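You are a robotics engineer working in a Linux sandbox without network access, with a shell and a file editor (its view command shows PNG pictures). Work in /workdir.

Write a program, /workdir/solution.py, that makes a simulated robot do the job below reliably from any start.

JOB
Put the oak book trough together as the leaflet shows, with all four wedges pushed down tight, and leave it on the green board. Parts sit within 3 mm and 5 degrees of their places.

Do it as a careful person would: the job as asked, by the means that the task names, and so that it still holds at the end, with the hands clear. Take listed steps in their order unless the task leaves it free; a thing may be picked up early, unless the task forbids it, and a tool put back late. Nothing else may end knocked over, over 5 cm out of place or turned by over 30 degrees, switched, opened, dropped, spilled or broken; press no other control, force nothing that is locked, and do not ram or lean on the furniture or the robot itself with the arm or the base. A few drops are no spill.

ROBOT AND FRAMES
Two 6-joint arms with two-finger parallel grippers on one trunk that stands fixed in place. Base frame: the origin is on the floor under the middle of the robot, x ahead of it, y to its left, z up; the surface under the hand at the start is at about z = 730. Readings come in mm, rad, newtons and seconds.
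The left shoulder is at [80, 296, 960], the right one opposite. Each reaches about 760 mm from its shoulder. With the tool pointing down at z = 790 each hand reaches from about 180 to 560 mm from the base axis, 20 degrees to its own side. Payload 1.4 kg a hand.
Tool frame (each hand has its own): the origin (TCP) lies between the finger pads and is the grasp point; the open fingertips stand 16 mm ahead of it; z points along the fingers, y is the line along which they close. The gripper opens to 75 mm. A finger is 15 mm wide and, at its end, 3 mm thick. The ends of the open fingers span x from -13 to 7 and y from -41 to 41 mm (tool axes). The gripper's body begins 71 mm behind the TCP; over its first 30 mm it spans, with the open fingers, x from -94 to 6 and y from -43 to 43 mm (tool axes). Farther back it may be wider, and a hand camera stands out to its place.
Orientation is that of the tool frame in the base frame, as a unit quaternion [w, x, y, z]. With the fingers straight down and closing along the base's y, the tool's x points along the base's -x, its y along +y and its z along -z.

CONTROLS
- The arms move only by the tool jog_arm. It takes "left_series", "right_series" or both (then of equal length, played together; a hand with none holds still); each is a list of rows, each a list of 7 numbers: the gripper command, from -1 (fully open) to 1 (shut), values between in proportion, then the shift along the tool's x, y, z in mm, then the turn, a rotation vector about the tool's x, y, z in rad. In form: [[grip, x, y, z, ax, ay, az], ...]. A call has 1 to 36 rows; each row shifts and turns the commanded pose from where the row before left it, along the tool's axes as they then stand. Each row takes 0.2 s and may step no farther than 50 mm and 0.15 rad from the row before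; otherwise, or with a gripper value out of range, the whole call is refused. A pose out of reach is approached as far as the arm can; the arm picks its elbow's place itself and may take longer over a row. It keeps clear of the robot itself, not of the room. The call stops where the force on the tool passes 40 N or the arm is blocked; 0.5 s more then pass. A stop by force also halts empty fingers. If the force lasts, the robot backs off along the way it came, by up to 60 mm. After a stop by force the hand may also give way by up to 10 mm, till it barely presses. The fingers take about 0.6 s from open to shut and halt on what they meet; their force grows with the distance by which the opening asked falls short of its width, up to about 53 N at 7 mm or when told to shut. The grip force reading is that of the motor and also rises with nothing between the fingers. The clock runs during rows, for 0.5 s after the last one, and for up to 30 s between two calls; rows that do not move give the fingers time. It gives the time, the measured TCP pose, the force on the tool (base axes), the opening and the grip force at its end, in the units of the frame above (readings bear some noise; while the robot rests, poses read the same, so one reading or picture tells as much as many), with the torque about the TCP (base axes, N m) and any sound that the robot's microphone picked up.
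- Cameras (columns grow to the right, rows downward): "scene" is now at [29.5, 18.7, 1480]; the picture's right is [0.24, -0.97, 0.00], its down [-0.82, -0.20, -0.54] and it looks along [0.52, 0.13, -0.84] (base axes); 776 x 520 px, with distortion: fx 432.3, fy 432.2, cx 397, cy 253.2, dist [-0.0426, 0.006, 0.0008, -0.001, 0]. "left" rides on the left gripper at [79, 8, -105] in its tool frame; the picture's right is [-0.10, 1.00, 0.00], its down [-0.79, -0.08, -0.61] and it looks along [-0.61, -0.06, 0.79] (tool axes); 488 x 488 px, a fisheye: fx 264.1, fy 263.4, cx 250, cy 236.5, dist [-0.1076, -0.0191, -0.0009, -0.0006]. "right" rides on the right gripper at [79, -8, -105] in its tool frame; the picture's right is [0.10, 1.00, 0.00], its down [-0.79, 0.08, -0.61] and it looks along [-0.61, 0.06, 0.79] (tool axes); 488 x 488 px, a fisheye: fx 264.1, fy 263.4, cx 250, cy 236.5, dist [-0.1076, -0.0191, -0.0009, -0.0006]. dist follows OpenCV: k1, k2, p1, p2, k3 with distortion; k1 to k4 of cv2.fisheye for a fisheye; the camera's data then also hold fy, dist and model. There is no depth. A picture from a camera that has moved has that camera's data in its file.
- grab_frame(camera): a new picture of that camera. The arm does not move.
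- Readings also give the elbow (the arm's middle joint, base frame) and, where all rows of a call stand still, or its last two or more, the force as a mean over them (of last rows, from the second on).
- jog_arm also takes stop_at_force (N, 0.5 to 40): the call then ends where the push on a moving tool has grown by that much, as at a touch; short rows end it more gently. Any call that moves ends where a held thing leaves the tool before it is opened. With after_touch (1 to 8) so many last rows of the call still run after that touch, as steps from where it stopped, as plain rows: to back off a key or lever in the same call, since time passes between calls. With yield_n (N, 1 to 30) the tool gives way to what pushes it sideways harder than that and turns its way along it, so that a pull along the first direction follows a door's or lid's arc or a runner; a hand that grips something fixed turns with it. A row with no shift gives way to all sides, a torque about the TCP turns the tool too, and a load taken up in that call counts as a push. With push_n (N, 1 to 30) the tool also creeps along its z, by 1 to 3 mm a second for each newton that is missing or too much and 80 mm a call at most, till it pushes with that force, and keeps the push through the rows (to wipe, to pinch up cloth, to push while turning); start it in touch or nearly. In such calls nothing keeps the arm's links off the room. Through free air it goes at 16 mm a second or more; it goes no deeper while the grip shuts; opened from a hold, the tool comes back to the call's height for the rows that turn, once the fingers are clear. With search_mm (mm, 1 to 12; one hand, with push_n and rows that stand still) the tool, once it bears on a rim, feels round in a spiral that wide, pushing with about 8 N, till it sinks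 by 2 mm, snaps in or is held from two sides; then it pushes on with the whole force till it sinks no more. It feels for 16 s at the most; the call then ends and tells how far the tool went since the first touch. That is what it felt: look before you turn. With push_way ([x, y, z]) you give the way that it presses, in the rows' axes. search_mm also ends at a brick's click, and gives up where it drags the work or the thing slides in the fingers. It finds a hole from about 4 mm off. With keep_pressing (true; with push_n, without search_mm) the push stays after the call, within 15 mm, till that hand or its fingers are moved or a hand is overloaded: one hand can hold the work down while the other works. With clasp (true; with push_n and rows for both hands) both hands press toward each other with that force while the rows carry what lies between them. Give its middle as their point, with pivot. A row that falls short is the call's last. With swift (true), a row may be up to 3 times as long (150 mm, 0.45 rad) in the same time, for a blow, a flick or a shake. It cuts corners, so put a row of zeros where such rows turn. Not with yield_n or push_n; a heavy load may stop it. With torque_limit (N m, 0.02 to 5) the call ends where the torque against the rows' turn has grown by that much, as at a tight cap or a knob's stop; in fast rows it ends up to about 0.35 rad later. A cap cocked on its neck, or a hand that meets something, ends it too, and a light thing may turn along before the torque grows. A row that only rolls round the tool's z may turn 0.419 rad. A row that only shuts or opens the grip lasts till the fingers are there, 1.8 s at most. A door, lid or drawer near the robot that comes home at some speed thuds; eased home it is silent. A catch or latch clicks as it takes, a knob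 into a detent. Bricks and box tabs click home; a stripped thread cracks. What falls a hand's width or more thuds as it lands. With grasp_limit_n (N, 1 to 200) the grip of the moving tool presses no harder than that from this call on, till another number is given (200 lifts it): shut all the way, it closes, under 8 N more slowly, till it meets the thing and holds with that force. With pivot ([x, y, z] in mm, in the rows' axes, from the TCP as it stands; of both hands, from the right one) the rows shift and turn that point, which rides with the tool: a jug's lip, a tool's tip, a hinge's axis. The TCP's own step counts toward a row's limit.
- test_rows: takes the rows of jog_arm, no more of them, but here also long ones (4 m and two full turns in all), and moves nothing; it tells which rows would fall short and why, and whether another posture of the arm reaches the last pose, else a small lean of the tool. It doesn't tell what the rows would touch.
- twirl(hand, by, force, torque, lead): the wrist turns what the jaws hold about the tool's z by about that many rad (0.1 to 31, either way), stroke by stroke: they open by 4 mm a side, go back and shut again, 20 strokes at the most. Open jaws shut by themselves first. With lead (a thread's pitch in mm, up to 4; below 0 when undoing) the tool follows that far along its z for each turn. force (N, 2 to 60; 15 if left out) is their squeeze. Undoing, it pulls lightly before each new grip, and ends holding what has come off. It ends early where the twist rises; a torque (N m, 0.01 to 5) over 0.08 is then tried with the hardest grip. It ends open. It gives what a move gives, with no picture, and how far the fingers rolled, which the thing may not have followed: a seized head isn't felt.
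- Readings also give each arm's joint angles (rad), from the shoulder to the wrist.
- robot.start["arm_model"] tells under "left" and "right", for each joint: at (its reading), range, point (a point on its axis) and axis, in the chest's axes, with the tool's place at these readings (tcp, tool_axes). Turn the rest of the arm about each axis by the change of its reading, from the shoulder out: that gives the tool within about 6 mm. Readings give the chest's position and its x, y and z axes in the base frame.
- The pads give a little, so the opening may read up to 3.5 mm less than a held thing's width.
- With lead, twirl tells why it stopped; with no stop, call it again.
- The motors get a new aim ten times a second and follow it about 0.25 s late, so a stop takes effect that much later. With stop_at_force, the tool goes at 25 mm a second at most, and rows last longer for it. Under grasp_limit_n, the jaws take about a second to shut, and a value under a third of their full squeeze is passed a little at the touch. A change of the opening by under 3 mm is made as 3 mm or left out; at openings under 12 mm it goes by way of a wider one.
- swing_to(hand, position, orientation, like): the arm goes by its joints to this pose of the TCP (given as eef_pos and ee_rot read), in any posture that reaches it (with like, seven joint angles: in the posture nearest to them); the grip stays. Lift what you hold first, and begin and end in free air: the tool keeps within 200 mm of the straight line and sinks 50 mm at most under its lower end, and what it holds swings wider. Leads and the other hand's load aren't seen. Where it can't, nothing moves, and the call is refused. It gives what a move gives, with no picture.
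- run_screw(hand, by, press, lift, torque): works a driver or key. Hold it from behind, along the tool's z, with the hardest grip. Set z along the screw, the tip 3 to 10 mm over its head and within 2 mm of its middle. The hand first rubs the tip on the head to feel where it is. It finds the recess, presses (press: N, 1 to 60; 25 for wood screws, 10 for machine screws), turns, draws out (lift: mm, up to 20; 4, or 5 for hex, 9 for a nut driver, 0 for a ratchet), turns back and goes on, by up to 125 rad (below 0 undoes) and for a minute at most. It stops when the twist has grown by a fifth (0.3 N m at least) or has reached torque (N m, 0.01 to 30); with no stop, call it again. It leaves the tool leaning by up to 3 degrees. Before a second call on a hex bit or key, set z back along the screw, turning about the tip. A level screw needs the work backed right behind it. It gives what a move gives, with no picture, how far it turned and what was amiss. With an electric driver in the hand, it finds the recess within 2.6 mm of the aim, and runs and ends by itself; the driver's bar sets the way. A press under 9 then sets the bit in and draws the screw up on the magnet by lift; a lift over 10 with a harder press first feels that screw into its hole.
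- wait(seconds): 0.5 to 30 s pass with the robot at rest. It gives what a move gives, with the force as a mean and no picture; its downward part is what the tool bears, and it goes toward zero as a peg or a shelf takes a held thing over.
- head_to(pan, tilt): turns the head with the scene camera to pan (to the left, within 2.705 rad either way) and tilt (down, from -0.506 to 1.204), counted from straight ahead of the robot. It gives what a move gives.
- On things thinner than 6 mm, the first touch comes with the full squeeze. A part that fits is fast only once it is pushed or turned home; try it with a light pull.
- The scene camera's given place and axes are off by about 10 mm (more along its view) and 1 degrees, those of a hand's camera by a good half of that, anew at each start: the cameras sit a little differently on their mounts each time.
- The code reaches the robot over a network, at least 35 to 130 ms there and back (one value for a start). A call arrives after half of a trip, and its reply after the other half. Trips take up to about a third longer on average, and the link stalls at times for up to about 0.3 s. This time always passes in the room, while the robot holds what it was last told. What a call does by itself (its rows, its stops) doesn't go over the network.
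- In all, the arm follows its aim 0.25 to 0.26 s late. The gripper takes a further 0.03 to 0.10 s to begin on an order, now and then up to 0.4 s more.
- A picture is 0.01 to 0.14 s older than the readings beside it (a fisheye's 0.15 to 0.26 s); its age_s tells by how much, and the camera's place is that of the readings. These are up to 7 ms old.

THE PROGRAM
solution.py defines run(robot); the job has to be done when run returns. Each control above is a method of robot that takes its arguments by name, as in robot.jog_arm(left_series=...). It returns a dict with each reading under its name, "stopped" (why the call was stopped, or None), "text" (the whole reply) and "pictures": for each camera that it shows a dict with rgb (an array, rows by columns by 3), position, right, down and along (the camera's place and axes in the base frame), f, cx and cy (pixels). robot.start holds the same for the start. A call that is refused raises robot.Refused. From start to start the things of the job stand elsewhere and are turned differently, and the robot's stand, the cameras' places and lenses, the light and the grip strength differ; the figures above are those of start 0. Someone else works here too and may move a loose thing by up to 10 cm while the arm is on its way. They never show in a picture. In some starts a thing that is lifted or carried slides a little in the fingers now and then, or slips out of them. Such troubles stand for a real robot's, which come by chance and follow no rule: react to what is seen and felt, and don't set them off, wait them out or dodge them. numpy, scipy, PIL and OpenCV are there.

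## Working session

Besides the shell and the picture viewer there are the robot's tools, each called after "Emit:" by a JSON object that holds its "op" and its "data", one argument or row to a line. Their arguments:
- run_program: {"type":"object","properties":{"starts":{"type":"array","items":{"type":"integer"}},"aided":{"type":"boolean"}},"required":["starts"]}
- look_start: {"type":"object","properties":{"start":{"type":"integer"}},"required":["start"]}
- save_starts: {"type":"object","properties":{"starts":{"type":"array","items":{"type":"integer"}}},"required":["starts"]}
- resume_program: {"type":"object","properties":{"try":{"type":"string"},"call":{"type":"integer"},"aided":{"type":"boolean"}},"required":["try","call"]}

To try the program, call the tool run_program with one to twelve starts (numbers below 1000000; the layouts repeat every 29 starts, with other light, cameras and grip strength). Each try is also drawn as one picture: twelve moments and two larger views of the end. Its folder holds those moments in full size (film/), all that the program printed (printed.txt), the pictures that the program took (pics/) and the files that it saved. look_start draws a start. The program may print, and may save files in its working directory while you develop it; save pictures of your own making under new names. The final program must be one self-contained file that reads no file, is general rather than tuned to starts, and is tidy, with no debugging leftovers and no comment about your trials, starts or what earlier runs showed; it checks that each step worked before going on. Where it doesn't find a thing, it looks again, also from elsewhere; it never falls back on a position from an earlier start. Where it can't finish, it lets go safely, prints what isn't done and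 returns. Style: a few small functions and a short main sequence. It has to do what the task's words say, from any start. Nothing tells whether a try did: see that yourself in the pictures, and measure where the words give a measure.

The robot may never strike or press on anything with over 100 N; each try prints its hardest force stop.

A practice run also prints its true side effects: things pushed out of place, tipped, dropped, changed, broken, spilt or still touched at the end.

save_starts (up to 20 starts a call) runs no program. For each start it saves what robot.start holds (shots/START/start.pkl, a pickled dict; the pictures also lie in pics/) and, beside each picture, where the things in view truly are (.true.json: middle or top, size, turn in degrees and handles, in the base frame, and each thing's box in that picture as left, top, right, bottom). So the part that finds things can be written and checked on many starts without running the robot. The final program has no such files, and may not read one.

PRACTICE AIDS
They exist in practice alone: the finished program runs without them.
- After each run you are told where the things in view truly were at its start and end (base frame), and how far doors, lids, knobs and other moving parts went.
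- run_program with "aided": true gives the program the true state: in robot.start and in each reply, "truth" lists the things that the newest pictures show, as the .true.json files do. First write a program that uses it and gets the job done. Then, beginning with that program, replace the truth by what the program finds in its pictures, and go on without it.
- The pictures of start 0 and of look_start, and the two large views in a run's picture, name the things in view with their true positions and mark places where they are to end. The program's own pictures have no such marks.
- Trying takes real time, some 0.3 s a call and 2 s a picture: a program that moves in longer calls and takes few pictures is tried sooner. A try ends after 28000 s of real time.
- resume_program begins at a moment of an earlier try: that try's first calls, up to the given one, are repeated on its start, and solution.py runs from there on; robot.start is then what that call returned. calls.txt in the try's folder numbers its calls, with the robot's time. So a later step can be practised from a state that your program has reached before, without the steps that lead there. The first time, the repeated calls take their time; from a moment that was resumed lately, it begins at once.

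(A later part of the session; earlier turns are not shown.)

```bash
cd /workdir; cat src/f_bench.py src/f_find.py; cat /tmp/t42.py; cat /tmp/cap.py
```

```text
# ---------------------------------------------------------------- the bench: what is where

NOWHERE = shift(z=-1e4)
# The point that a joined part turns about.
PIVOTS = {"shelf": (0, 119, 0), "rail": (0, 119, 0), "end": (-21, 0, 39), "wedge": (0, 0, 36)}
# For each kind of joint: how far it may stray between two looks, and its lower and upper limits (mm, degrees).
PLAY = {"loose": ((0.2, 1, 0.2, 1, 0.3, 1), (-0.3, -48, -0.3, -4, -2, -4), (0.3, 0, 0.3, 4, 2, 4)),
        "wedged": ((0.2, 0.4, 0.2, 1, 0.3, 0.7), (-0.3, -2, -0.3, -4, -2, -3), (0.3, 0, 0.3, 4, 2, 3)),
        "framed": ((0.2, 0.4, 0.2, 0.1, 0.3, 0.1), (-0.4, -2.5, -0.4, -0.2, -1, -0.2), (0.4, 2.5, 0.4, 0.2, 1, 0.2)),
        "pocket": ((0.1,) * 6, (-0.2,) * 6, (0.2,) * 6),
        "slot": ((0.2, 0.3, 0.4, 0.7, 0.4, 0.5), (-0.4, -1, -2, -4, -2, -3), (0.4, 1.5, 40, 4, 2, 3))}


def misfit(part, target, point=(0, 0, 0)):
    """How far a point of the part is from where the target pose has it, and its turn in degrees, in the target's axes."""
    off = inv(target) @ part.T
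    return np.r_[apply(off, point) - point, np.degrees(rotvec(off))]


def sunk(bar, end, side):
    """How far the bar's tenon on that side (1: left) reaches into or through the end."""
    return END_HALF + side * apply(inv(end.T) @ bar.T, (0, side * TIP, 0))[1]


def share_found(things):
    """What share of these things' outlines the last pictures showed, and how much of them was in view."""
    in_view = sum(t.in_view for t in things)
    return sum(t.found * t.in_view for t in things) / max(in_view, 1), in_view


class Bench:
    """The robot's hands and cameras, the board and the parts."""

    def __init__(self, robot):
        self.robot = robot
        self.left, self.right = self.hands = Hand(robot, "left"), Hand(robot, "right")
        self.left.other, self.right.other = self.right, self.left
        self.head = Thing("head", camera_pose(robot.start["pictures"]["scene"]))
        self.head.attach(None, 0.5, 0.05)
        self.head.camera = Thing("scene", self.head.T, parent=self.head)
        self.board = Thing("board", shift(z=BOARD_Z), SHAPES["board"])
        self.parts = [Thing(name, NOWHERE, SHAPES[name]) for name in ("shelf", "rail", "end", "end", "block")]
        self.shelf, self.rail, *self.ends, self.block = self.parts
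        self.bars = self.shelf, self.rail
        self.wedges = [Thing("wedge", shift(x, 0, 5), SHAPES["wedge"]) for x in POCKETS]
        self.parts += self.wedges
        self.joints = {wedge: (self.block, wedge.T) for wedge in self.wedges}
        self.tight, self.lost, self.views, self.block_home = [], [], [], None
        self.relink()

    def seats(self, part):
        """Where a part can be joined: each host with the part's pose in its axes."""
        if part in self.wedges:
            return [(self.block, shift(x, 0, 5)) for x in POCKETS] + [(bar, slot_of(bar.name, s)) for bar in self.bars for s in (1, -1)]
        if part is self.ends[1]:
            return [(self.shelf, inv(seat_of("shelf")) @ seat_of("end"))]
        return [(self.ends[0], seat_of(part.name))] if part in self.bars else []

    def wedge_in(self, bar, side):
        return next((w for w in self.wedges if self.host(w) is bar and self.joints[w][1][1, 3] * side > 0), None)

    def host(self, part):
        return self.joints.get(part, [None])[0]

    def height(self, wedge):
        """How far a wedge stands above its seat."""
        host, seat = self.joints[wedge]
        return misfit(wedge, host.T @ seat)[2]

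    def joint(self, part):
        """A joined part's host, its seat there and its play. Between two standing ends the rail keeps parallel to the shelf."""
        host, seat = self.joints[part]
        if part in self.wedges:
            return host, seat, PLAY["pocket" if host is self.block else "slot"]
        if part is self.rail and self.ends[1] in self.joints and self.right.load is not self.ends[1]:
            return self.shelf, inv(seat_of("shelf")) @ seat, PLAY["framed"]
        return host, seat, PLAY["wedged" if self.wedge_in(part, 1) in self.tight else "loose"]

    def view(self, camera):
        return View(self.robot.grab_frame(camera=camera.name)["pictures"][camera.name], camera)

    def blockers(self):
        return [t for hand in self.hands for t in (hand.palm, *hand.fingers.values())]

    def relink(self):
        """Hangs each part on what bears it: a hand, a part that it is joined to, or the board."""
        loads = {hand.load: hand for hand in self.hands if hand.load}
        joints = {part: self.joint(part) for part in self.joints}
        for part in self.parts:
            part.attach(None, 0, 0)
        hung = list(loads)
        for root in list(loads) + self.parts:
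            if root in loads:
                give = 0.1 if loads[root].firm else 1.5
                root.attach(loads[root], (give, 0.4, give), (0.5, give, 0.5), loads[root].T)
            elif root in hung:
                continue
            else:
                root.rest()
                hung.append(root)
            chain = [] if root in self.wedges else [root]
            for near in chain:
                for part, (host, seat, (stray, *limits)) in joints.items():
                    far = {part: host, host: part}.get(near)
                    if far and far not in hung:
                        point = PIVOTS[part.name]
                        frame = host.T @ seat @ pose(point)
                        off = misfit(part, host.T @ seat, point).clip(*limits)
                        motion = frame @ pose(off[:3], np.radians(off[3:])) @ inv(part.T @ pose(point))
                        far.place((motion if far is part else inv(motion)) @ far.T)
                        far.attach(near, stray[:3], stray[3:], frame)
                        hung.append(far)
                        chain.append(far)

    def look(self, *eyes):
        """Takes pictures with these hands or the head, and brings their poses and those of the parts in line with them."""
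        views = self.views = [self.view(eye.camera) for eye in eyes]
        hands = [hand for hand in self.hands if hand in eyes or hand.load]
        for hand in hands:
            hand.expect()
        self.relink()
        free = sorted({*eyes, *hands, *self.parts}, key=lambda t: (len(t.lineage()), t.name))

        def restore(state):
            for thing, (T, thing.found, thing.in_view) in state.items():
                thing.place(T)

        def explain(scale, reaches):
            share = fit(views, [self.board] + self.parts, {t: t.freedom(scale) for t in free}, self.blockers(), reaches)
            return share, {t: (t.T, t.found, t.in_view) for t in free}
        before = {t: (t.T, t.found, t.in_view) for t in free}
        share, best = explain(1, FINE)
        if share < 0.85:
            restore(before)
            other_share, other = explain(2.5, COARSE + FINE)
            share, best = (other_share, other) if other_share > share + 0.03 else (share, best)
        restore(best)
        for root, drop in itertools.product([p for p in self.parts if p.parent not in self.parts], (0, 18, 36)):
            found, in_view = share_found(root.family())
            may_slide = root.parent and root not in self.wedges
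            if found < 0.7 and in_view > 30 and (may_slide or not (drop or root.parent and root.parent.firm)):  # it may have been pushed, or have slid in the fingers
                root.place(shift(z=-drop) @ root.T)
                others = [p for p in self.parts if p not in root.family()]
                fit(views, root.family(), {root: root.freedom(8)}, others + self.blockers(), COARSE + FINE)
                other_share, other = explain(1, FINE[2:])
                if other_share > share and (np.array(share_found(root.family())) > (found + 0.15, 0.7 * in_view)).all():
                    share, best = other_share, other
                restore(best)
        for hand in hands:
            hand.learn(share > 0.8 and not hand.load)
        return share


# ---------------------------------------------------------------- finding things with no first guess

LIES = {
    "shelf": [shift(z=9), shift(z=29) @ spin(Y, 90)],
    "rail": [shift(z=22), shift(z=9) @ spin(Y, 90)],
    "end": [np.eye(4), pose((0, 65, 9), X * np.pi / 2), pose((0, -65, 9), -X * np.pi / 2)],
    "block": [np.eye(4)],
    "wedge": [np.eye(4), pose((-32, 0, 3.8), Y * np.pi / 2), *(shift(0, 32 * s, 4.8) @ spin(X, 86.8 * s) for s in (1, -1))],
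}
# Where to look, in the board's axes: on it, and beside it clear of its edge's shadow.
REGION = np.vstack([box(range(-160, 161, 4), range(-376, 377, 4), [0]),
                    *(box(range(-160, 161, 4), side * np.arange(400, 461, 4), [TABLE_Z - BOARD_Z]) for side in (1, -1))])


def flat(T):
    """The pose on the board under pose T, with the same heading."""
    return shift(*T[:2, 3], BOARD_Z) @ spin(Z, heading(T))


def plane_map(view, colour, centre, blockers):
    """How well each spot on the board's plane, 2 mm apart, shows a material; what is known to hide it counts as not."""
    corner = np.array([centre[0] - 400, centre[1] - 700, BOARD_Z])
    spots = corner + 2.0 * np.stack([*np.mgrid[:400, :700], np.zeros((400, 700))], -1)
    pixels, inside = view.project(spots)
    like = (likeness(view.sample(pixels), colour) * inside).astype(np.float32)
    eye = view.camera.at
    for thing in blockers:
        for corners in thing.shape.pieces:
            points = apply(thing.T, corners)
            if points[:, 2].max() < eye[2] - 10:
                shadow = eye + (points - eye) * ((eye[2] - BOARD_Z) / (eye[2] - points[:, 2:]))
                cv2.fillConvexPoly(like, cv2.convexHull(((shadow - corner)[:, 1::-1] / 2).round().astype(np.int32)), 0)
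    return cv2.GaussianBlur(like, (0, 0), 0.8), corner


def guesses(view, part, lie, like, corner, region):
    """The likeliest poses of a part that lies in the given way, by its outline in a plane map."""
    shape, eye = part.shape, view.camera.at
    some, middle = slice(None, None, max(1, len(shape.points) // 110)), apply(lie, shape.corners.mean(0))

    def at(points, values=like):
        shadow = eye[:2] + (points[..., :2] - eye[:2]) * ((eye[2] - BOARD_Z) / (eye[2] - points[..., 2:]))
        cells = ((shadow - corner[:2]) / 2 + 0.5).astype(int)
        return values[cells[..., 0].clip(0, like.shape[0] - 1), cells[..., 1].clip(0, like.shape[1] - 1)]
    places = region + [0, 0, middle[2]]
    places = places[(at(places) > 0.5) & (at(places, cv2.blur(like, (61, 61))) < 0.85)]
    results, widest = [], 180 if part.name in ("end", "wedge") else 90
    for yaw in np.arange(-widest, widest, 600 / np.ptp(shape.corners, axis=0).max()):
        T = spin(Z, yaw) @ pose(-middle) @ lie
        likely = places[at(places[:, None] + 0.8 * apply(T, shape.corners[::2])).mean(1) > 0.6]
        points, a, b = apply(T, shape.points[some]), shape.side_a[some] @ T[:3, :3].T, shape.side_b[some] @ T[:3, :3].T
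        outline = ((eye - likely) @ a.T > 0) != ((eye - likely) @ b.T > 0)
        edge = likely[:, None] + points
        score = ((at(edge - 2.5 * (a + b)) - at(edge + 3.5 * (a + b))) * outline).sum(1) / outline.sum(1)
        results += [(score[k], pose(likely[k]) @ T) for k in np.argsort(-score)[:20]]
    best = []
    for _, T in sorted(results, key=lambda r: -r[0])[:200]:
        if len(best) < 4 and all(np.abs(apply(T, shape.corners) - apply(B, shape.corners)).max() > 15 for B in best):
            best.append(T)
    return best


def search(bench, view, part):
    """Looks for a part where it was or in a seat close by, then round there, then all over. Gives whether it was found."""
    others = [p for p in bench.parts if p not in part.family()]
    known = [p for p in others if p.found > 0.6 or (p in bench.wedges and p.parent in others and p.parent.found > 0.6)] + bench.blockers()
    before, small, region = part.T, part in bench.wedges, apply(bench.board.T, REGION)
    seats = [host.T @ seat @ shift(z=up) for host, seat in bench.seats(part) if small for up in (0, 15)]
    free = [T for T in seats if T[2, 3] > BOARD_Z and all(norm(w.at - T[:3, 3]) > 25 for w in bench.wedges if w in known)]

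    def within(mm):
        yield from [before] + [T for T in free if norm((T - before)[:2, 3]) < mm]
        if mm > 45:
            like, corner = plane_map(view, "drab" if small else part.shape.colour, bench.board.at, known)
            for lie in [inv(flat(before)) @ before] if part in bench.bars and part.children else LIES[part.name]:
                yield from guesses(view, part, lie, like, corner, region[norm(region - before[:3, 3], axis=1) < mm])
    part.rest()
    for mm, least in ((45, 0.65 if small and part in bench.joints else 0.88), (170, 0.76), (np.inf, 0.85 if small else 0.7)):
        part.found = best_fit([view], [part], part, within(mm), 3, known + part.family()[1:], [(6, 4, 3, 2, 2)], enough=0.9)
        if part.found > least:
            part.place(part.T @ spin(Z, 180 * (small and abs(heading(inv(before) @ part.T)) > 90)))
            return True
    part.place(before)
    part.found = 0
    return False


def rejoin(bench):
    """Works out from where the parts are which of them are joined."""
    bench.joints = {}
    for part in bench.parts:
        for host, seat in bench.seats(part):
            _, low, high = PLAY["slot" if part in bench.wedges else "loose"]
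            off = misfit(part, host.T @ seat, PIVOTS[part.name])
            if np.abs(off - off.clip(low, high)).max() < 5:
                bench.joints[part] = host, seat
    bench.tight = [w for w in bench.tight if bench.host(w) in bench.bars]
    bench.relink()


def find_board(bench, view):
    like, corner = plane_map(view, "green", (480, 0), [])
    results = []
    for yaw in range(-30, 31, 2):
        stencil = np.zeros((360, 480), np.float32)
        for grow, value in ((25, -1), (0, 1)):
            corners = apply(spin(Z, yaw), box((-165 - grow, 165 + grow), (-380 - grow, 380 + grow), [0]))
            cv2.fillConvexPoly(stencil, cv2.convexHull((corners[:, 1::-1] / 2 + (240, 180)).astype(np.int32)), value)
        score = cv2.filter2D(like, -1, stencil, borderType=cv2.BORDER_CONSTANT) / (stencil > 0).sum()
        cell = np.unravel_index(score.argmax(), score.shape)
        results.append((score.max(), pose(corner + 2 * np.r_[cell, 0]) @ spin(Z, yaw)))
    score, T = max(results, key=lambda r: r[0])
    bench.board.place(T)
    bench.board.rest()
    freedom = {bench.board: bench.board.freedom(20), bench.head: bench.head.freedom(20)}
    return score > 0.4 and fit([view], [bench.board], freedom, bench.blockers(), (16,) + FINE) > 0.5


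def locate_hand(bench, hand):
    """Finds how the camera sits on the gripper from the fingers in its picture, then the hand's true pose from the board and the parts."""
    view = bench.view(hand.camera)
    seeds = [hand.T @ pose(off) @ inv(hand.T) @ hand.camera.T for off in (0 * X, 7 * X, -7 * X, 7 * Z, -7 * Z, 6 * Y, -6 * Y)]
    if best_fit([view], list(hand.fingers.values()), hand.camera, seeds, 1, [hand.palm], enough=0.92) < 0.6:
        return False
    seeds = [moved(hand.T, np.r_[0, 0, 0, 0.07 * axis]) for axis in (0 * Y, Y, -Y, X, -X, Z, -Z)]
    if best_fit([view], [bench.board] + bench.parts, hand, seeds, 2.5, bench.blockers()) < 0.6:
        return False
    hand.learn(True)
    return True
import os, re
CAP[:]=[1250,8]
PLAN=[]; _rng=[None]
_fo=Hand.follow
def _f(self,path):
    if self.load and sys._getframe(1).f_code.co_name=='travel' and len(path)>=3:
        k=(self.load.name,self.side,sum(p.name in BODY for p in self.load.family()[1:]))
        if k in PLAN:
            PLAN.remove(k); n=min(int(_rng[0].integers(2,7)),len(path)-1)
            rows=self.rows(self.aims(path)[:n+3])
            for r in rows[n:]: r[0]=float(max(-1,1-(self.width+14)/37.5))
            send({self:rows[:36]}); log('INJECT drop',k,n,len(path),show(self.load.T)); self.set_opening(0); self.relax(); self.other.relax()
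            raise Trouble('the arm was stopped: INJECTED %s'%(k,))
    _fo(self,path)
Hand.follow=_f
_ck=checkpoint
def checkpoint(b,name):
    _ck(b,name)
    if b.ends[1] in b.joints and not b.left.load: raise _Cap()
_run2=run
def run(robot):
    h=int(abs(sum(robot.start['left_eef_pos'])+7*sum(robot.start['right_eef_pos']))*10)
    r=_rng[0]=np.random.default_rng(h)
    for options in ([('shelf','right',0)]*3+[('end','left',0)],[('rail','right',0),('rail','right',0),('end','left',1)],[('end','right',0),('end','right',0),('end','left',2)]):
        PLAN.append(options[r.integers(len(options))])
    log('PLAN',PLAN); _run2(robot)
CAP[:]=[1500,5]
```

```bash
cd /workdir; cat runs/042_start145/printed.txt | head -40; wc -l runs/042_start145/log.txt; cat runs/042_start145/truth.txt | tail -30; ls runs/042_start145 | head -30; cat dev/hooks.py
```

```text
While putting the shelf on: the arm was stopped: INJECTED ('shelf', 'right', 0)
While wedging the shelf on the left: the wedge does not go down
While wedging the shelf on the left: the wedge does not go down
While wedging the shelf on the left: the wedge does not go down
While wedging the shelf on the left: the wedge does not go down
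While wedging the shelf on the left: the wedge does not go down
While wedging the shelf on the left: the wedge does not go down
While wedging the shelf on the left: the wedge does not go down
While wedging the shelf on the left: the wedge does not go down
cap
455 runs/042_start145/log.txt
103 660.6 dark wedge [372. 386. 789.] [17.0, 8.0, 64.0] -64.0
103 660.6 dark wedge [ 405. -173.  777.] [17.0, 8.0, 64.0] -88.0
104 668.1 trough shelf [429. 268. 767.] [328.0, 58.0, 18.0] -64.0
104 668.1 trough end [398. 380. 809.] [18.0, 140.0, 135.0] -64.0
104 668.1 dark wedge [372. 387. 789.] [17.0, 8.0, 64.0] -64.0
104 668.1 dark wedge [ 485. -170.  777.] [17.0, 8.0, 64.0] -88.0
105 676.0 trough end [398. 381. 809.] [18.0, 140.0, 135.0] -64.0
105 676.0 dark wedge [372. 388. 789.] [17.0, 8.0, 64.0] -64.0
107 698.7 green board [432. 169. 740.] [760.0, 330.0] -88.0
107 698.7 trough shelf [428. 269. 768.] [328.0, 58.0, 18.0] -64.0
107 698.7 trough end [397. 382. 809.] [18.0, 140.0, 135.0] -64.0
107 698.7 dark wedge [370. 389. 788.] [17.0, 8.0, 64.0] -64.0
107 698.7 book trough parts board [432. 169. 735.] [760.0, 330.0, 10.0] -88.0
108 704.5 trough shelf [429. 269. 767.] [328.0, 58.0, 18.0] -64.0
108 704.5 dark wedge [371. 388. 789.] [17.0, 8.0, 64.0] -64.0
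113 724.0 trough shelf [428. 269. 767.] [328.0, 58.0, 18.0] -64.0
113 724.0 trough end [397. 381. 809.] [18.0, 140.0, 135.0] -64.0
113 724.0 dark wedge [370. 388. 789.] [17.0, 8.0, 64.0] -64.0
116 738.0 dark wedge [370. 387. 788.] [17.0, 8.0, 64.0] -64.0
117 745.1 trough shelf [429. 268. 768.] [328.0, 58.0, 18.0] -64.0
117 745.1 dark wedge [370. 387. 787.] [17.0, 8.0, 64.0] -64.0
118 750.8 trough end [397. 380. 809.] [18.0, 140.0, 135.0] -64.0
122 775.4 trough shelf [428. 268. 768.] [328.0, 58.0, 18.0] -63.0
122 775.4 trough end [396. 380. 809.] [18.0, 140.0, 135.0] -64.0
122 775.4 dark wedge [369. 387. 788.] [17.0, 8.0, 64.0] -63.0
122 775.4 trough end [471. -74. 808.] [18.0, 140.0, 135.0] -88.0
123 782.9 dark wedge [369. 387. 789.] [17.0, 8.0, 64.0] -63.0
123 782.9 dark wedge [ 445. -172.  777.] [17.0, 8.0, 64.0] -88.0
124 790.6 trough end [396. 381. 809.] [18.0, 140.0, 135.0] -63.0
125 801.9 trough shelf [429. 269. 768.] [328.0, 58.0, 18.0] -63.0
calls.txt
cp_1.pkl
film
film.png
joints.txt
k000.pkl
k001.pkl
k002.pkl
k003.pkl
k004.pkl
k005.pkl
k006.pkl
k007.pkl
k008.pkl
k009.pkl
k010.pkl
k011.pkl
k012.pkl
k013.pkl
k014.pkl
k015.pkl
k016.pkl
k017.pkl
k018.pkl
k019.pkl
k020.pkl
k021.pkl
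k022.pkl
k023.pkl
k024.pkl


# ======== DEV HOOKS
import sys, pickle, time as _time, base64 as _b64
_count=[0]; CAP=[1150,4]
class _Cap(Exception): pass
_look=Bench.look; _view=Bench.view; _views=[]
def _v(self,camera):
    r=self.robot.grab_frame(camera=camera.name); v=View(r["pictures"][camera.name],camera); _views.append(v)
    tr=r.get('truth') or []
    for t in (tr['things'] if isinstance(tr,dict) else tr):
        k=t['name']; c=np.array(t.get('centre',t.get('top')),float); old=_TR.setdefault(k,[])
        if not any(norm(c-o)<0.6 for o in old[-12:]):
            old.append(c); print(_count[0],_now(self),k,c,t.get('size'),t.get('yaw'),file=_TL,flush=True)
    if camera.name=='scene' and sys._getframe(1).f_code.co_name not in('look','<listcomp>'): pickle.dump((encode(self,([],{})),[('scene',{**v.lens,'rgb':cv2.imencode('.png',v.lens['rgb'])[1]})]),open('s%03d.pkl'%_count[0],'wb'))
    return v
_TR={}; _TL=open('truth.txt','w')
Bench.view=_v
_LOG=open('log.txt','w')
def log(*a): print(*a,file=_LOG,flush=True)
def _dump(self,tag=''):
    for v in _views:
        im=overlay(v,[self.board]+self.parts,self.blockers(),2)
        if v.fisheye: im=im[::-1,::-1]
        cv2.imwrite('v%03d_%s.jpg'%(_count[0],v.camera.name),im[:,:,::-1],[1,85])
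    _views.clear(); _count[0]+=1
def _now(b): return max(h.reply['time_s'] for h in b.hands)
def _l(self,*hands,**k):
    if _now(self)>CAP[0]: log('CAP'); raise _Cap()
    b={h:h.T for h in (*self.hands,self.head)}; state=encode(self,(hands,k)); t=_time.process_time(); s=_look(self,*hands,**k)
    pickle.dump((state,[(v.camera.name,{**v.lens,'rgb':cv2.imencode('.png',v.lens['rgb'])[1]}) for v in _views]),open('k%03d.pkl'%_count[0],'wb'))
    log('  look',_count[0],'t=%.0f'%_now(self),'(%.1fs)'%(_time.process_time()-t),'%.2f'%s,*[h.name[0]+str((gap(b[h],h.T)*[1,1,1,57,57,57]).round(1)) for h in hands],' '.join('%s%.2f/%d'%(p.name[0],p.found,p.in_view) for p in self.parts if p.in_view>10))
    _dump(self); return s
Bench.look=_l
def checkpoint(bench,name):
    bench.robot.wait(seconds=0.51)
    pickle.dump(encode(bench),open('cp_%s.pkl'%name,'wb'))
    log('checkpoint',name,'t=',_now(bench))
def restore(robot,blob):
    return decode(pickle.loads(_b64.b64decode(blob)),robot)[0]
_upd=Hand.update; _JL=open('joints.txt','w')
def _u(self,reply):
    _upd(self,reply); s=self.side
    print(s,reply['time_s'],*joints_for(s,self.aim)[0].round(5),*self.q.round(5),*reply[s+'_ft_force'],*reply[s+'_torque'],self.opening,reply[s+'_finger_force'],file=_JL,flush=True)
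    if 'text' in reply and any(w in reply['text'] for w in ('sound','click','thud','heard')): log('  SOUND',reply['time_s'],[l for l in reply['text'].split('\n') if any(w in l for w in ('sound','click','thud','heard'))])
Hand.update=_u
def _wrap(name):
    f=globals()[name]
    def g(*a,**k):
        log(name,*[x.name if isinstance(x,Thing) else x for x in a if isinstance(x,(Thing,int,float,str))]); return f(*a,**k)
    globals()[name]=g
for _n in ('take','lift','release','put_down','join','hand_over','lay_by','set_wedge','recover','park','fasten','draw_wedge','drive','start_wedge','level','start_end','set_aside','find_again','search','supply_wedge','move_block','bring_together','press_home','relocate','make_room'):
    if _n in globals(): _wrap(_n)
_feed=feed
def feed(b,hs,t,n,aside,slide=None):
    log('feed',hs[0].load.name,aside,n,'' if slide is None else 'second'); r=_feed(b,hs,t,n,aside,slide); log('  FED',hs[0].load.name,r); return r
_brace=brace
def brace(hs,p,f): log('    brace',f); _brace(hs,p,f)
_push=push
def push(hs,p,f,sway=0):
    h=hs[0]; a=apply(inv(h.T),p); b=apply(inv(hs[-1].T),p); _push(hs,p,f,sway); R=h.load.T[:3,:3].T
    log('    push %.1f'%norm(f),'moved',R@(apply(h.T,a)-p),R@(apply(hs[-1].T,b)-p) if len(hs)>1 else '')
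_choose=choose
def choose(o,r):
    t=_time.process_time(); x=_choose(o,r)
    if sys._getframe(2).f_code.co_name=='ratings' or (sys._getframe(1).f_code.co_name=='travel' and x[1]>0.9): return x
    log('  choose',sys._getframe(1).f_code.co_name,show(x[0]) if isinstance(x[0],np.ndarray) and x[0].shape==(4,4) else '','%.2f (%.1fs)'%(x[1],_time.process_time()-t)); return x
_misfit=misfit
def misfit(*a):
    m=_misfit(*a)
    if sys._getframe(1).f_code.co_name=='miss_at': log('    misfit',sys._getframe(1).f_locals['depth'],m)
    return m
def _state(b):
    o=[]
    for bar in b.bars:
        if bar in b.joints:
            o.append('%s L%.1f %s'%(bar.name[0],ENTRY-sunk(bar,b.ends[0],1),misfit(bar,b.ends[0].T@seat_of(bar.name),(0,-TIP,0))[[0,2]].round(1)))
            if b.ends[1] in b.joints or b.right.load is b.ends[1]: o.append('R%.1f'%(ENTRY-sunk(bar,b.ends[1],-1)))
    o+=['w%s%+d %.1f'%(bar.name[0],s,b.height(w)) for bar in b.bars for s in(1,-1) if (w:=b.wedge_in(bar,s))]
    return 'tilt %.1f '%np.degrees(b.ends[0].T[2,1])+' '.join(o)
_l0=Bench.look
def _l2(self,*e):
    s=_l0(self,*e)
    if self.shelf in self.joints and sys._getframe(1).f_code.co_name in('press_home','drive','release','level','start_wedge','come_near','miss_at'): log('      ',_state(self))
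    return s
Bench.look=_l2
_gauge=gauge
def gauge(b,w):
    _gauge(b,w); log('    gauge %.1f'%b.height(w),'%.2f/%d'%(w.found,w.in_view))
_search=search
def search(b,v,p):
    r=_search(b,v,p); log('    found',r,'%.2f'%p.found,show(p.T)); return r
_print=print; _tr=[0]
def print(*a,**k):
    _print(*a,**k)
    if not k:
        log('PRINT',*a)
        if str(a[0]).startswith('While'):
            _tr[0]+=1
            if _tr[0]>CAP[1]: raise _Cap()
def _cp(name):
    f=globals()[name]
    def g(b,*a):
        f(b,*a); _cp.n+=1; checkpoint(b,str(_cp.n))
    globals()[name]=g
_cp.n=0; _cp('join'); _cp('fasten')
_run=run
def run(robot):
    try: _run(robot)
    except _Cap: _print('cap')
_settle=Hand.settle
def _st(self,T,within,point=None,axes=np.eye(3),tries=8):
    t=self.reply['time_s']; tip=apply(inv(self.T),self.at if point is None else point); _settle(self,T,within,point,axes,tries)
    if sys._getframe(1).f_code.co_name=='aim':
        m=lever(apply(T,tip)-T[:3,3])@gap(T,self.T)
        log('    aim',sys._getframe(1).f_locals['depth'],'%.1f'%within[0],'%.0fs'%(self.reply['time_s']-t),np.r_[axes.T@m[:3],np.degrees(axes.T@m[3:])].round(1))
Hand.settle=_st
```

```bash
cd /workdir; cut -c1-220 runs/042_start145/log.txt | sed -n 60,260p
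```

```text
  look 17 t=128 (0.2s) 0.99 l[ 0.2 -0.1  0.1  0.   0.1  0.1] s0.95/104 e1.00/94
bring_together shelf
  choose bring_together [392.32 372.82 740.     0.     0.     1.44] 0.60 (2.0s)
lift left hand 8
  look 18 t=133 (0.2s) 0.98 l[-0.3 -0.4 -0.4  0.   0.2  0.1] s0.96/98 e1.00/72
  look 19 t=135 (0.2s) 0.97 l[-4.9  2.7 -0.5 -0.2 -0.6 -0.6] s0.98/171 r1.00/124 e1.00/72 e0.23/13
  look 20 t=138 (0.2s) 0.97 l[ 1.3 -0.5  0.2 -0.  -0.1 -0. ] s0.98/169 r0.98/128 e1.00/71 e0.23/13
feed shelf [-0.7  0. ] (0, 164.0, 0) 
  look 21 t=140 (0.6s) 0.97 r[ 5.2  2.9 -1.5  0.2  0.2  0.7] l[ 5.7  0.1 -0.8  0.2  0.4  0.5] h[-0.1 -0.1  0.  -0.   0.  -0. ] s0.96/305 r0.96/215 e0.99/120
    misfit -3 [ -8.29 -17.58 -15.91  -1.08   1.16   0.38]
    aim -3 3.0 2s [-0.1 -0.7  1.7  0.  -0.4 -0.3]
    aim -3 0.7 5s [ 0.  -2.4  0.  -0.2  0.1 -0.5]
  look 22 t=149 (0.6s) 0.97 r[ 0.8 -0.6  1.   0.1 -0.  -0.1] l[ 0.3  0.   0.1 -0.   0.  -0. ] h[-0.  -0.   0.1  0.  -0.   0. ] s0.97/328 r0.96/189 e0.97/131 e0.94/16
    misfit -3 [ 1.18 -3.03  0.84 -0.15  0.51 -0.65]
    aim -3 3.0 2s [-1.2 -1.7  0.2 -0.3  0.1 -0.3]
    aim -3 0.7 3s [-0.  -2.7  0.2 -0.3 -0.1 -0.2]
  look 23 t=154 (0.6s) 0.97 r[ 0.5 -0.3 -0.1 -0.1 -0.  -0.1] l[-0.1 -0.  -0.   0.  -0.   0. ] h[-0.  -0.1  0.1 -0.  -0.   0. ] s0.97/332 r0.96/221 e0.98/132 e0.93/15
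    misfit -3 [ 0.85 -3.01 -0.13 -0.38 -0.03 -0.36]
    aim 3.5 0.9 6s [-0.1 -1.6  0.5 -0.4 -0.4 -1.5]
    push 2.0 moved [-0.41  0.9   0.06] [ 0.16 -4.75  0.08]
  look 24 t=167 (0.6s) 0.97 r[ 0.9 -0.6  0.2  0.1  0.1 -0.1] l[0.3 0.4 0.  0.1 0.1 0. ] h[-0.  -0.1  0.1 -0.  -0.   0. ] s0.96/328 r0.95/194 e0.98/132 e0.94/16
    misfit 0 [ 0.06  6.06  0.09  0.43 -0.35 -1.63]
  FED shelf True
press_home shelf
    brace [-0.05  1.5   0.  ]
  look 25 t=169 (0.4s) 0.98 l[ 0.1  0.7  0.3  0.2 -0.1  0.1] r[ 0.6 -0.9 -0.4 -0.1  0.1 -0.1] s0.97/320 r1.00/219 e0.98/129 e0.93/14
       tilt -0.6 s L35.6 [-0.1 -3.6]
    brace [-0.05  1.4   0.  ]
  look 26 t=171 (0.4s) 0.97 l[-0.  -0.3 -0.3 -0.1 -0.   0. ] r[ 0.2  0.3  0.2 -0.   0.   0.1] s0.98/344 r0.98/221 e0.91/136
       tilt -0.4 s L20.5 [-1.5 -3.2]
    brace [-0.03  1.    0.  ]
  look 27 t=174 (0.3s) 0.98 l[ 0.1 -0.4  0.2 -0.   0.  -0. ] r[ 0.3 -0.  -0.1 -0.  -0.1  0. ] s0.97/353 r1.00/220 e0.98/132
       tilt -0.4 s L7.4 [-0.9 -2.8]
    brace [-0.03  1.    0.  ]
  look 28 t=176 (0.3s) 0.98 l[ 0.1 -0.1  0.3  0.1  0.  -0.1] r[ 0.1 -0.   0.2 -0.   0.  -0.1] s0.97/363 r0.97/224 e0.99/133
       tilt -0.2 s L0.2 [-2.7  0.7]
  look 29 t=178 (0.3s) 0.98 l[ 0.2 -1.3 -0.1 -0.  -0.  -0.2] r[ 0.4 -0.3 -0.3 -0.1  0.1  0. ] s0.98/363 r0.97/225 e0.98/133
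       tilt -0.2 s L0.2 [-3.   0.6]
release right hand
  look 30 t=182 (0.2s) 0.96 r[ 0.1 -1.   0.5  0.1 -0.   0.1] s1.00/207 r0.95/166 e0.94/83
       tilt 1.0 s L1.0 [-3.  -4.9]
checkpoint 1 t= 182.2
fasten left hand shelf
supply_wedge left hand shelf
draw_wedge
  choose best_grasp [-55.   0.  24.   0. 150.   0.] 1.00 (0.0s)
take right hand block
  choose come_near [ 347.91 -163.87  850.29   -1.85  149.99    0.5 ] 1.00 (0.0s)
  look 31 t=191 (0.3s) 0.97 r[-1.1  4.6 -0.8  0.3 -0.1  0.4] s1.00/51 r0.99/70 e1.00/12 e0.94/106 b1.00/108 w0.97/40 w0.95/22 w0.88/17 w0.73/11
       tilt 1.1 s L1.0 [-3.4 -5.2]
  look 32 t=195 (0.2s) 0.98 r[ 0.9  0.4 -0.7  0.1  0.1 -0.1] s0.98/44 r0.97/58 e1.00/56 b1.00/106 w0.93/45 w0.89/18 w0.93/15 w0.83/12
       tilt 1.2 s L1.0 [-3.1 -5.3]
  look 33 t=199 (0.2s) 0.99 r[ 0.5 -0.1 -0.  -0.1 -0.1  0. ] s0.94/31 r1.00/28 e1.00/65 b0.99/119 w1.00/47
  look 34 t=204 (0.2s) 0.99 r[-0.   0.1 -0.4 -0.1  0.1  0. ] s0.92/12 e0.99/77 b1.00/114 w0.98/55
  choose draw_wedge [ 420.91 -166.63  740.      0.      0.      1.44] 1.00 (0.0s)
move_block
put_down right hand
lift right hand 8
  look 35 t=207 (0.2s) 0.98 r[-0.4 -0.1 -0.2  0.1  0.1  0. ] s1.00/13 e0.95/102 b1.00/100 w0.96/54
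  look 36 t=209 (0.2s) 0.95 r[ 3.2  0.5  0.5 -0.5  0.3 -0.1] s0.94/16 r1.00/23 e0.93/82 b1.00/100 w0.96/54
  look 37 t=212 (0.2s) 0.95 r[ 1.1 -0.4  0.6  0.  -0.2 -0.2] s1.00/12 r0.95/19 e0.96/80 b1.00/100 w0.98/54
release right hand
  look 38 t=216 (0.2s) 0.96 r[ 0.6 -0.1 -0.5  0.2  0.  -0.1] s0.93/42 r0.95/56 e0.98/56 b1.00/114 w0.90/51 w1.00/17
       tilt 1.0 s L1.0 [-1.6 -6.6]
take right hand wedge
  choose come_near [ 361.54 -222.77  834.46  -99.59 -101.8   -41.14] 1.00 (0.0s)
  look 39 t=226 (0.3s) 0.97 r[-1.   0.3  0.1 -0.5 -0.5  0.4] s0.98/44 r1.00/60 e0.96/158 b0.99/134 w1.00/15 w1.00/25 w1.00/27 w1.00/27
       tilt 1.0 s L1.0 [-2.6 -6.8]
  look 40 t=229 (0.2s) 0.94 r[-1.2  1.1 -0.3 -0.  -0.1  0.1] s0.95/44 r0.90/62 e0.92/154 b0.97/151 w1.00/16 w1.00/28 w1.00/31 w1.00/33
  look 41 t=236 (0.2s) 0.95 r[-0.4  0.2  0.2  0.1  0.  -0.3] s0.95/41 r0.97/63 e0.94/154 b0.99/104 w0.89/19 w1.00/33 w1.00/37 w1.00/36
lift right hand 40
  look 42 t=240 (0.3s) 0.96 r[ 0.1 -0.7 -0.2  0.  -0.2  0. ] s1.00/58 r0.92/78 e0.98/182 b1.00/88 w1.00/21 w1.00/22 w1.00/25 w1.00/28
lay_by shelf
  choose lay_by [407.31 373.2  740.     0.     0.    21.44] 1.00 (0.1s)
put_down left hand
lift left hand 8
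  look 43 t=242 (0.2s) 0.99 l[ 0.5  1.8 -1.7 -0.2  0.1  0.1] s1.00/223 r1.00/125 e0.96/72 e0.98/45
  look 44 t=244 (0.2s) 0.98 l[ 0.5  0.4  0.  -0.1 -0.1  0.1] s1.00/222 r1.00/94 e0.86/72
  look 45 t=247 (0.2s) 0.97 l[ 0.7  0.8  0.5  0.1 -0.2 -0. ] s1.00/222 r1.00/94 e0.81/72
  look 46 t=250 (0.2s) 0.99 l[ 0.3 -0.4 -0.2  0.  -0.2 -0. ] s1.00/221 r0.99/98 e0.92/72
release left hand
  look 47 t=255 (0.2s) 0.99 l[-1.  -0.3 -0.2 -0.2  0.1  0. ] s0.99/214 r0.98/99 e1.00/88
       tilt 4.4 s L0.5 [-1.1 -8.1]
hand_over right hand left hand
  choose hand_over  1.00 (0.1s)
  choose make_way  1.00 (0.0s)
  look 48 t=259 (0.2s) 0.95 r[ 0.6  1.8  0.4  0.  -0.1  0.2] s0.97/129 r0.98/163 e0.86/28 e0.95/128 w0.95/22
take left hand wedge
  choose come_near [330.85   5.53 921.71  78.07 115.52 -32.4 ] 1.00 (0.0s)
  look 49 t=265 (0.2s) 0.97 l[-3.3  4.9 -2.2  0.4  0.5  0.1] r0.96/78 e0.99/166 b0.93/55 w0.86/28 w1.00/20
       tilt 4.6 s L0.6 [-1.9 -7.7]
  look 50 t=268 (0.3s) 0.97 l[-0.3 -0.7 -0.7  0.  -0.  -0.1] r0.92/61 e0.98/166 b0.92/61 w1.00/52 w1.00/22
  look 51 t=275 (0.2s) 0.96 l[-0.8 -1.1 -0.2  0.1  0.1 -0.1] r0.98/42 e0.98/177 b0.81/69 w0.97/59 w1.00/25
release right hand
  look 52 t=281 (0.2s) 0.90 r[ 0.6  0.4 -0.3  0.1  0.2 -0. ] s0.76/84 r0.90/20 e0.90/135 b1.00/18 w1.00/20
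       tilt 4.7 s L0.6 [-1.9 -7.7]
start_wedge left hand shelf
  choose make_way  0.96 (0.0s)
  look 53 t=292 (0.3s) 0.94 l[ 2.   4.5 -2.3  0.3 -0.4 -0.3] s0.96/47 r0.96/93 e0.96/183 e0.83/48 b0.71/14 w0.98/58
       tilt 3.9 s L0.5 [ -1.2 -11.7]
feed wedge [0. 0.] (0, 0, 0) 
  look 54 t=294 (0.2s) 0.94 l[ 0.   0.3  0.1 -0.   0.   0. ] s0.93/54 r0.86/99 e0.97/231 e0.92/49 b0.92/13 w1.00/58
       tilt 3.9 s L0.4 [ -1.6 -12. ]
    misfit -3 [-4.3   6.75  2.62  0.23  0.57  0.01]
    aim -3 3.0 2s [-0.  -0.8 -0.1  0.   0.4  0. ]
    aim -3 0.5 0s [-0.  -0.8 -0.1  0.   0.4  0. ]
  look 55 t=297 (0.2s) 0.92 l[ 0.1 -0.1  0.1  0.   0.1  0. ] s0.93/60 r0.95/99 e0.94/238 e0.81/47 b0.92/13 w0.81/58 w1.00/11
       tilt 4.1 s L0.4 [ -1.3 -11.4]
    misfit -3 [-0.15 -0.89 -0.19  0.06  0.47  0.06]
    aim 3.5 0.6 5s [ 1.5  0.1  3.  -0.1  1.  -0.4]
    push 2.0 moved [-0.26  1.06 -0.93] 
  look 56 t=309 (0.2s) 0.92 l[ 0.7 -0.7  0.3 -0.1 -0.1 -0.1] s0.88/59 r0.96/96 e0.99/205 e0.81/43 b1.00/13 w0.68/57 w1.00/11
       tilt 4.0 s L0.6 [ -3.  -11.8]
    misfit 0 [ 0.78 -0.55 -1.14  0.08  0.96  0.05]
    push 3.5 moved [-1.94  1.31 -7.22] 
  look 57 t=316 (0.2s) 0.92 l[ 0.3 -0.7  0.1  0.  -0.1 -0.2] s0.95/62 r0.95/97 e0.94/233 e0.88/40 b1.00/12 w0.72/50 w0.91/11
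       tilt 4.1 s L0.4 [ -1.3 -11.4]
    misfit 0 [-0.57 -1.12 -8.2   0.65  1.28 -0.46]
  FED wedge True
drive left hand shelf
    brace [-0.27  0.75 -1.5 ]
    push 9.1 moved [-0.   -0.25 -0.8 ] 
  look 58 t=324 (0.2s) 0.96 l[-0.7  0.6  0.2 -0.   0.2  0.3] s0.97/64 r0.94/83 e0.97/235 e0.95/20 w0.95/19
       tilt 4.7 s L-0.8 [-1.2 -8.3] ws+1 16.7
    brace [-0.28  0.75 -1.5 ]
    push 14.1 moved [-0.11  0.   -0.8 ] 
  look 59 t=332 (0.2s) 0.95 l[ 0.2 -0.7 -0.1 -0.1 -0.1  0. ] s0.98/66 r0.94/80 e0.96/238 e1.00/17 w0.95/19
       tilt 5.2 s L-0.7 [-1.7 -5.7] ws+1 15.5
    brace [-0.28  0.75 -1.5 ]
    push 18.2 moved [-0.31 -0.78 -1.18] 
  look 60 t=340 (0.2s) 0.95 l[-0.   0.4  0.2  0.1  0.1 -0. ] s0.98/64 r0.94/80 e0.97/237 e0.94/18 w0.94/17
       tilt 5.7 s L-0.5 [-1.6 -3.5] ws+1 14.6
    brace [-0.29  0.75 -1.5 ]
    push 14.1 moved [-0.27 -0.34 -1.28] 
  look 61 t=352 (0.2s) 0.96 l[ 0.1 -1.  -0.2 -0.  -0.2 -0.1] s0.97/66 r0.96/81 e0.96/236 e1.00/17 w0.94/17
       tilt 6.0 s L-0.6 [-1.7 -2. ] ws+1 13.4
    brace [-0.29  0.75 -1.5 ]
    push 18.2 moved [-0.47 -0.49 -0.77] 
  look 62 t=363 (0.2s) 0.94 l[-0.1  0.1 -0.2 -0.  -0.   0.1] s0.97/64 r0.94/79 e0.95/256 e0.92/13 w0.93/15
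       tilt 6.1 s L-0.5 [-1.8 -1.3] ws+1 12.3
PRINT While wedging the shelf on the left: the wedge does not go down
recover False
park right hand
release left hand
  look 63 t=374 (0.2s) 0.92 l[ 0.7  0.8 -0.3  0.  -0.  -0.1] s0.98/52 r0.99/85 e0.91/206 e0.71/38 b0.91/11 w0.91/35
       tilt 6.0 s L-0.1 [-1.5 -1.7] ws+1 12.6
park left hand
find_again
fasten left hand shelf
take left hand wedge
  choose come_near [358.88 430.74 871.45  78.6  116.77 -31.76] 1.00 (0.0s)
  look 64 t=381 (0.2s) 0.94 l[-0.4  0.8  0.4  0.1  0.2 -0.1] s0.98/45 r1.00/81 e0.89/197 e0.98/43 w1.00/18
       tilt 6.2 s L-0.1 [-0.5 -0.9] ws+1 12.6
    gauge 12.6 1.00/19
  look 65 t=384 (0.2s) 0.95 l[-0.1  0.7  0.6 -0.2 -0.   0.1] s0.98/53 r0.98/87 e0.97/215 e0.85/27 b0.92/12 w0.85/39
  look 66 t=388 (0.2s) 0.94 l[-0.4 -0.3 -0.3 -0.  -0.  -0. ] s0.97/61 r0.96/80 e0.97/236 e0.89/19 b1.00/12 w0.77/44
drive left hand shelf
    brace [-0.3   0.74 -1.5 ]
    push 9.1 moved [-0.37  0.22 -0.42] 
  look 67 t=396 (0.2s) 0.92 l[ 0.5 -0.3  0.4  0.  -0.   0.1] s0.98/62 r0.86/79 e0.95/232 e0.81/16 b0.83/12 w0.66/32
       tilt 5.5 s L-0.8 [-1.5 -4.2] ws+1 12.4
    brace [-0.3   0.74 -1.5 ]
    push 14.1 moved [ 0.04  0.06 -0.29] 
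  look 68 t=404 (0.2s) 0.94 l[-0.3 -0.1 -0.   0.   0.2 -0.1] s0.95/61 r0.91/80 e0.97/233 e0.88/16 b0.91/11 w0.81/32
       tilt 5.2 s L-0.8 [-1.2 -5.3] ws+1 12.2
    brace [-0.3   0.74 -1.5 ]
    push 18.2 moved [-0.25 -0.14 -0.39] 
  look 69 t=412 (0.2s) 0.97 l[ 0.2  0.3 -0.   0.  -0.1  0. ] s0.98/60 r1.00/76 e0.99/239 e0.88/17 b0.91/11 w0.72/25
       tilt 5.0 s L-0.7 [-0.1 -6.2] ws+1 12.0
    brace [-0.3   0.74 -1.5 ]
    push 14.1 moved [-0.59 -0.7  -1.27] 
  look 70 t=423 (0.2s) 0.96 l[-0.2 -0.   0.1 -0.1 -0.1  0.1] s0.97/63 r0.92/76 e0.99/243 e0.82/17 b0.91/11 w0.92/25
       tilt 5.6 s L-0.5 [-1.1 -2.9] ws+1 11.2
    brace [-0.31  0.74 -1.5 ]
    push 18.2 moved [-0.72 -1.12 -1.35] 
  look 71 t=435 (0.2s) 0.94 l[ 0.1 -0.4  0.  -0.   0.   0. ] s0.95/64 r0.96/77 e0.97/250 e0.80/15 w0.67/24
       tilt 6.1 s L-0.6 [-1.3 -0.8] ws+1 10.4
PRINT While wedging the shelf on the left: the wedge does not go down
recover False
park right hand
release left hand
  look 72 t=440 (0.2s) 0.94 l[ 0.4 -0.7 -0.6  0.1  0.1 -0.2] s0.96/52 r0.96/49 e0.98/175 e0.78/40 b0.91/11 w0.94/36
       tilt 6.1 s L-0.1 [-2.  -0.7] ws+1 11.3
park left hand
find_again
fasten left hand shelf
take left hand wedge
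  choose come_near [356.33 431.45 871.61  78.11 118.51 -30.45] 1.00 (0.0s)
  look 73 t=447 (0.2s) 0.94 l[-0.1  0.5 -0.3  0.  -0.1  0. ] s0.98/45 r0.91/80 e0.92/179 e0.87/47 b1.00/14 w1.00/19
       tilt 6.6 s L-0.4 [-1.1  1.3] ws+1 11.2
    gauge 11.0 1.00/18
  look 74 t=450 (0.2s) 0.94 l[ 0.3  0.8  0.6  0.  -0.  -0.1] s0.96/56 r0.98/53 e0.96/218 e0.96/27 b0.83/12 w0.73/41
  look 75 t=454 (0.2s) 0.92 l[-0.7  0.6 -0.1 -0.   0.1  0.2] s0.97/62 r0.99/81 e0.95/234 e0.95/21 w0.60/47
drive left hand shelf
    brace [-0.31  0.74 -1.5 ]
    push 9.1 moved [-0.07 -0.54  0.02] 
  look 76 t=462 (0.2s) 0.93 l[-0.1 -0.2  0.2 -0.1 -0.   0. ] s0.94/65 r0.99/78 e0.94/246 e0.89/19 w0.68/28
       tilt 5.9 s L-0.7 [-1.6 -1.9] ws+1 11.0
    brace [-0.31  0.74 -1.5 ]
    push 14.1 moved [-0.01  0.21 -0.41] 
  look 77 t=470 (0.2s) 0.95 l[ 0.4 -0.5  0.2  0.   0.  -0.1] s0.95/63 r1.00/78 e0.94/248 e1.00/19 w0.71/28
```

View /workdir/runs/042_start145/film.png

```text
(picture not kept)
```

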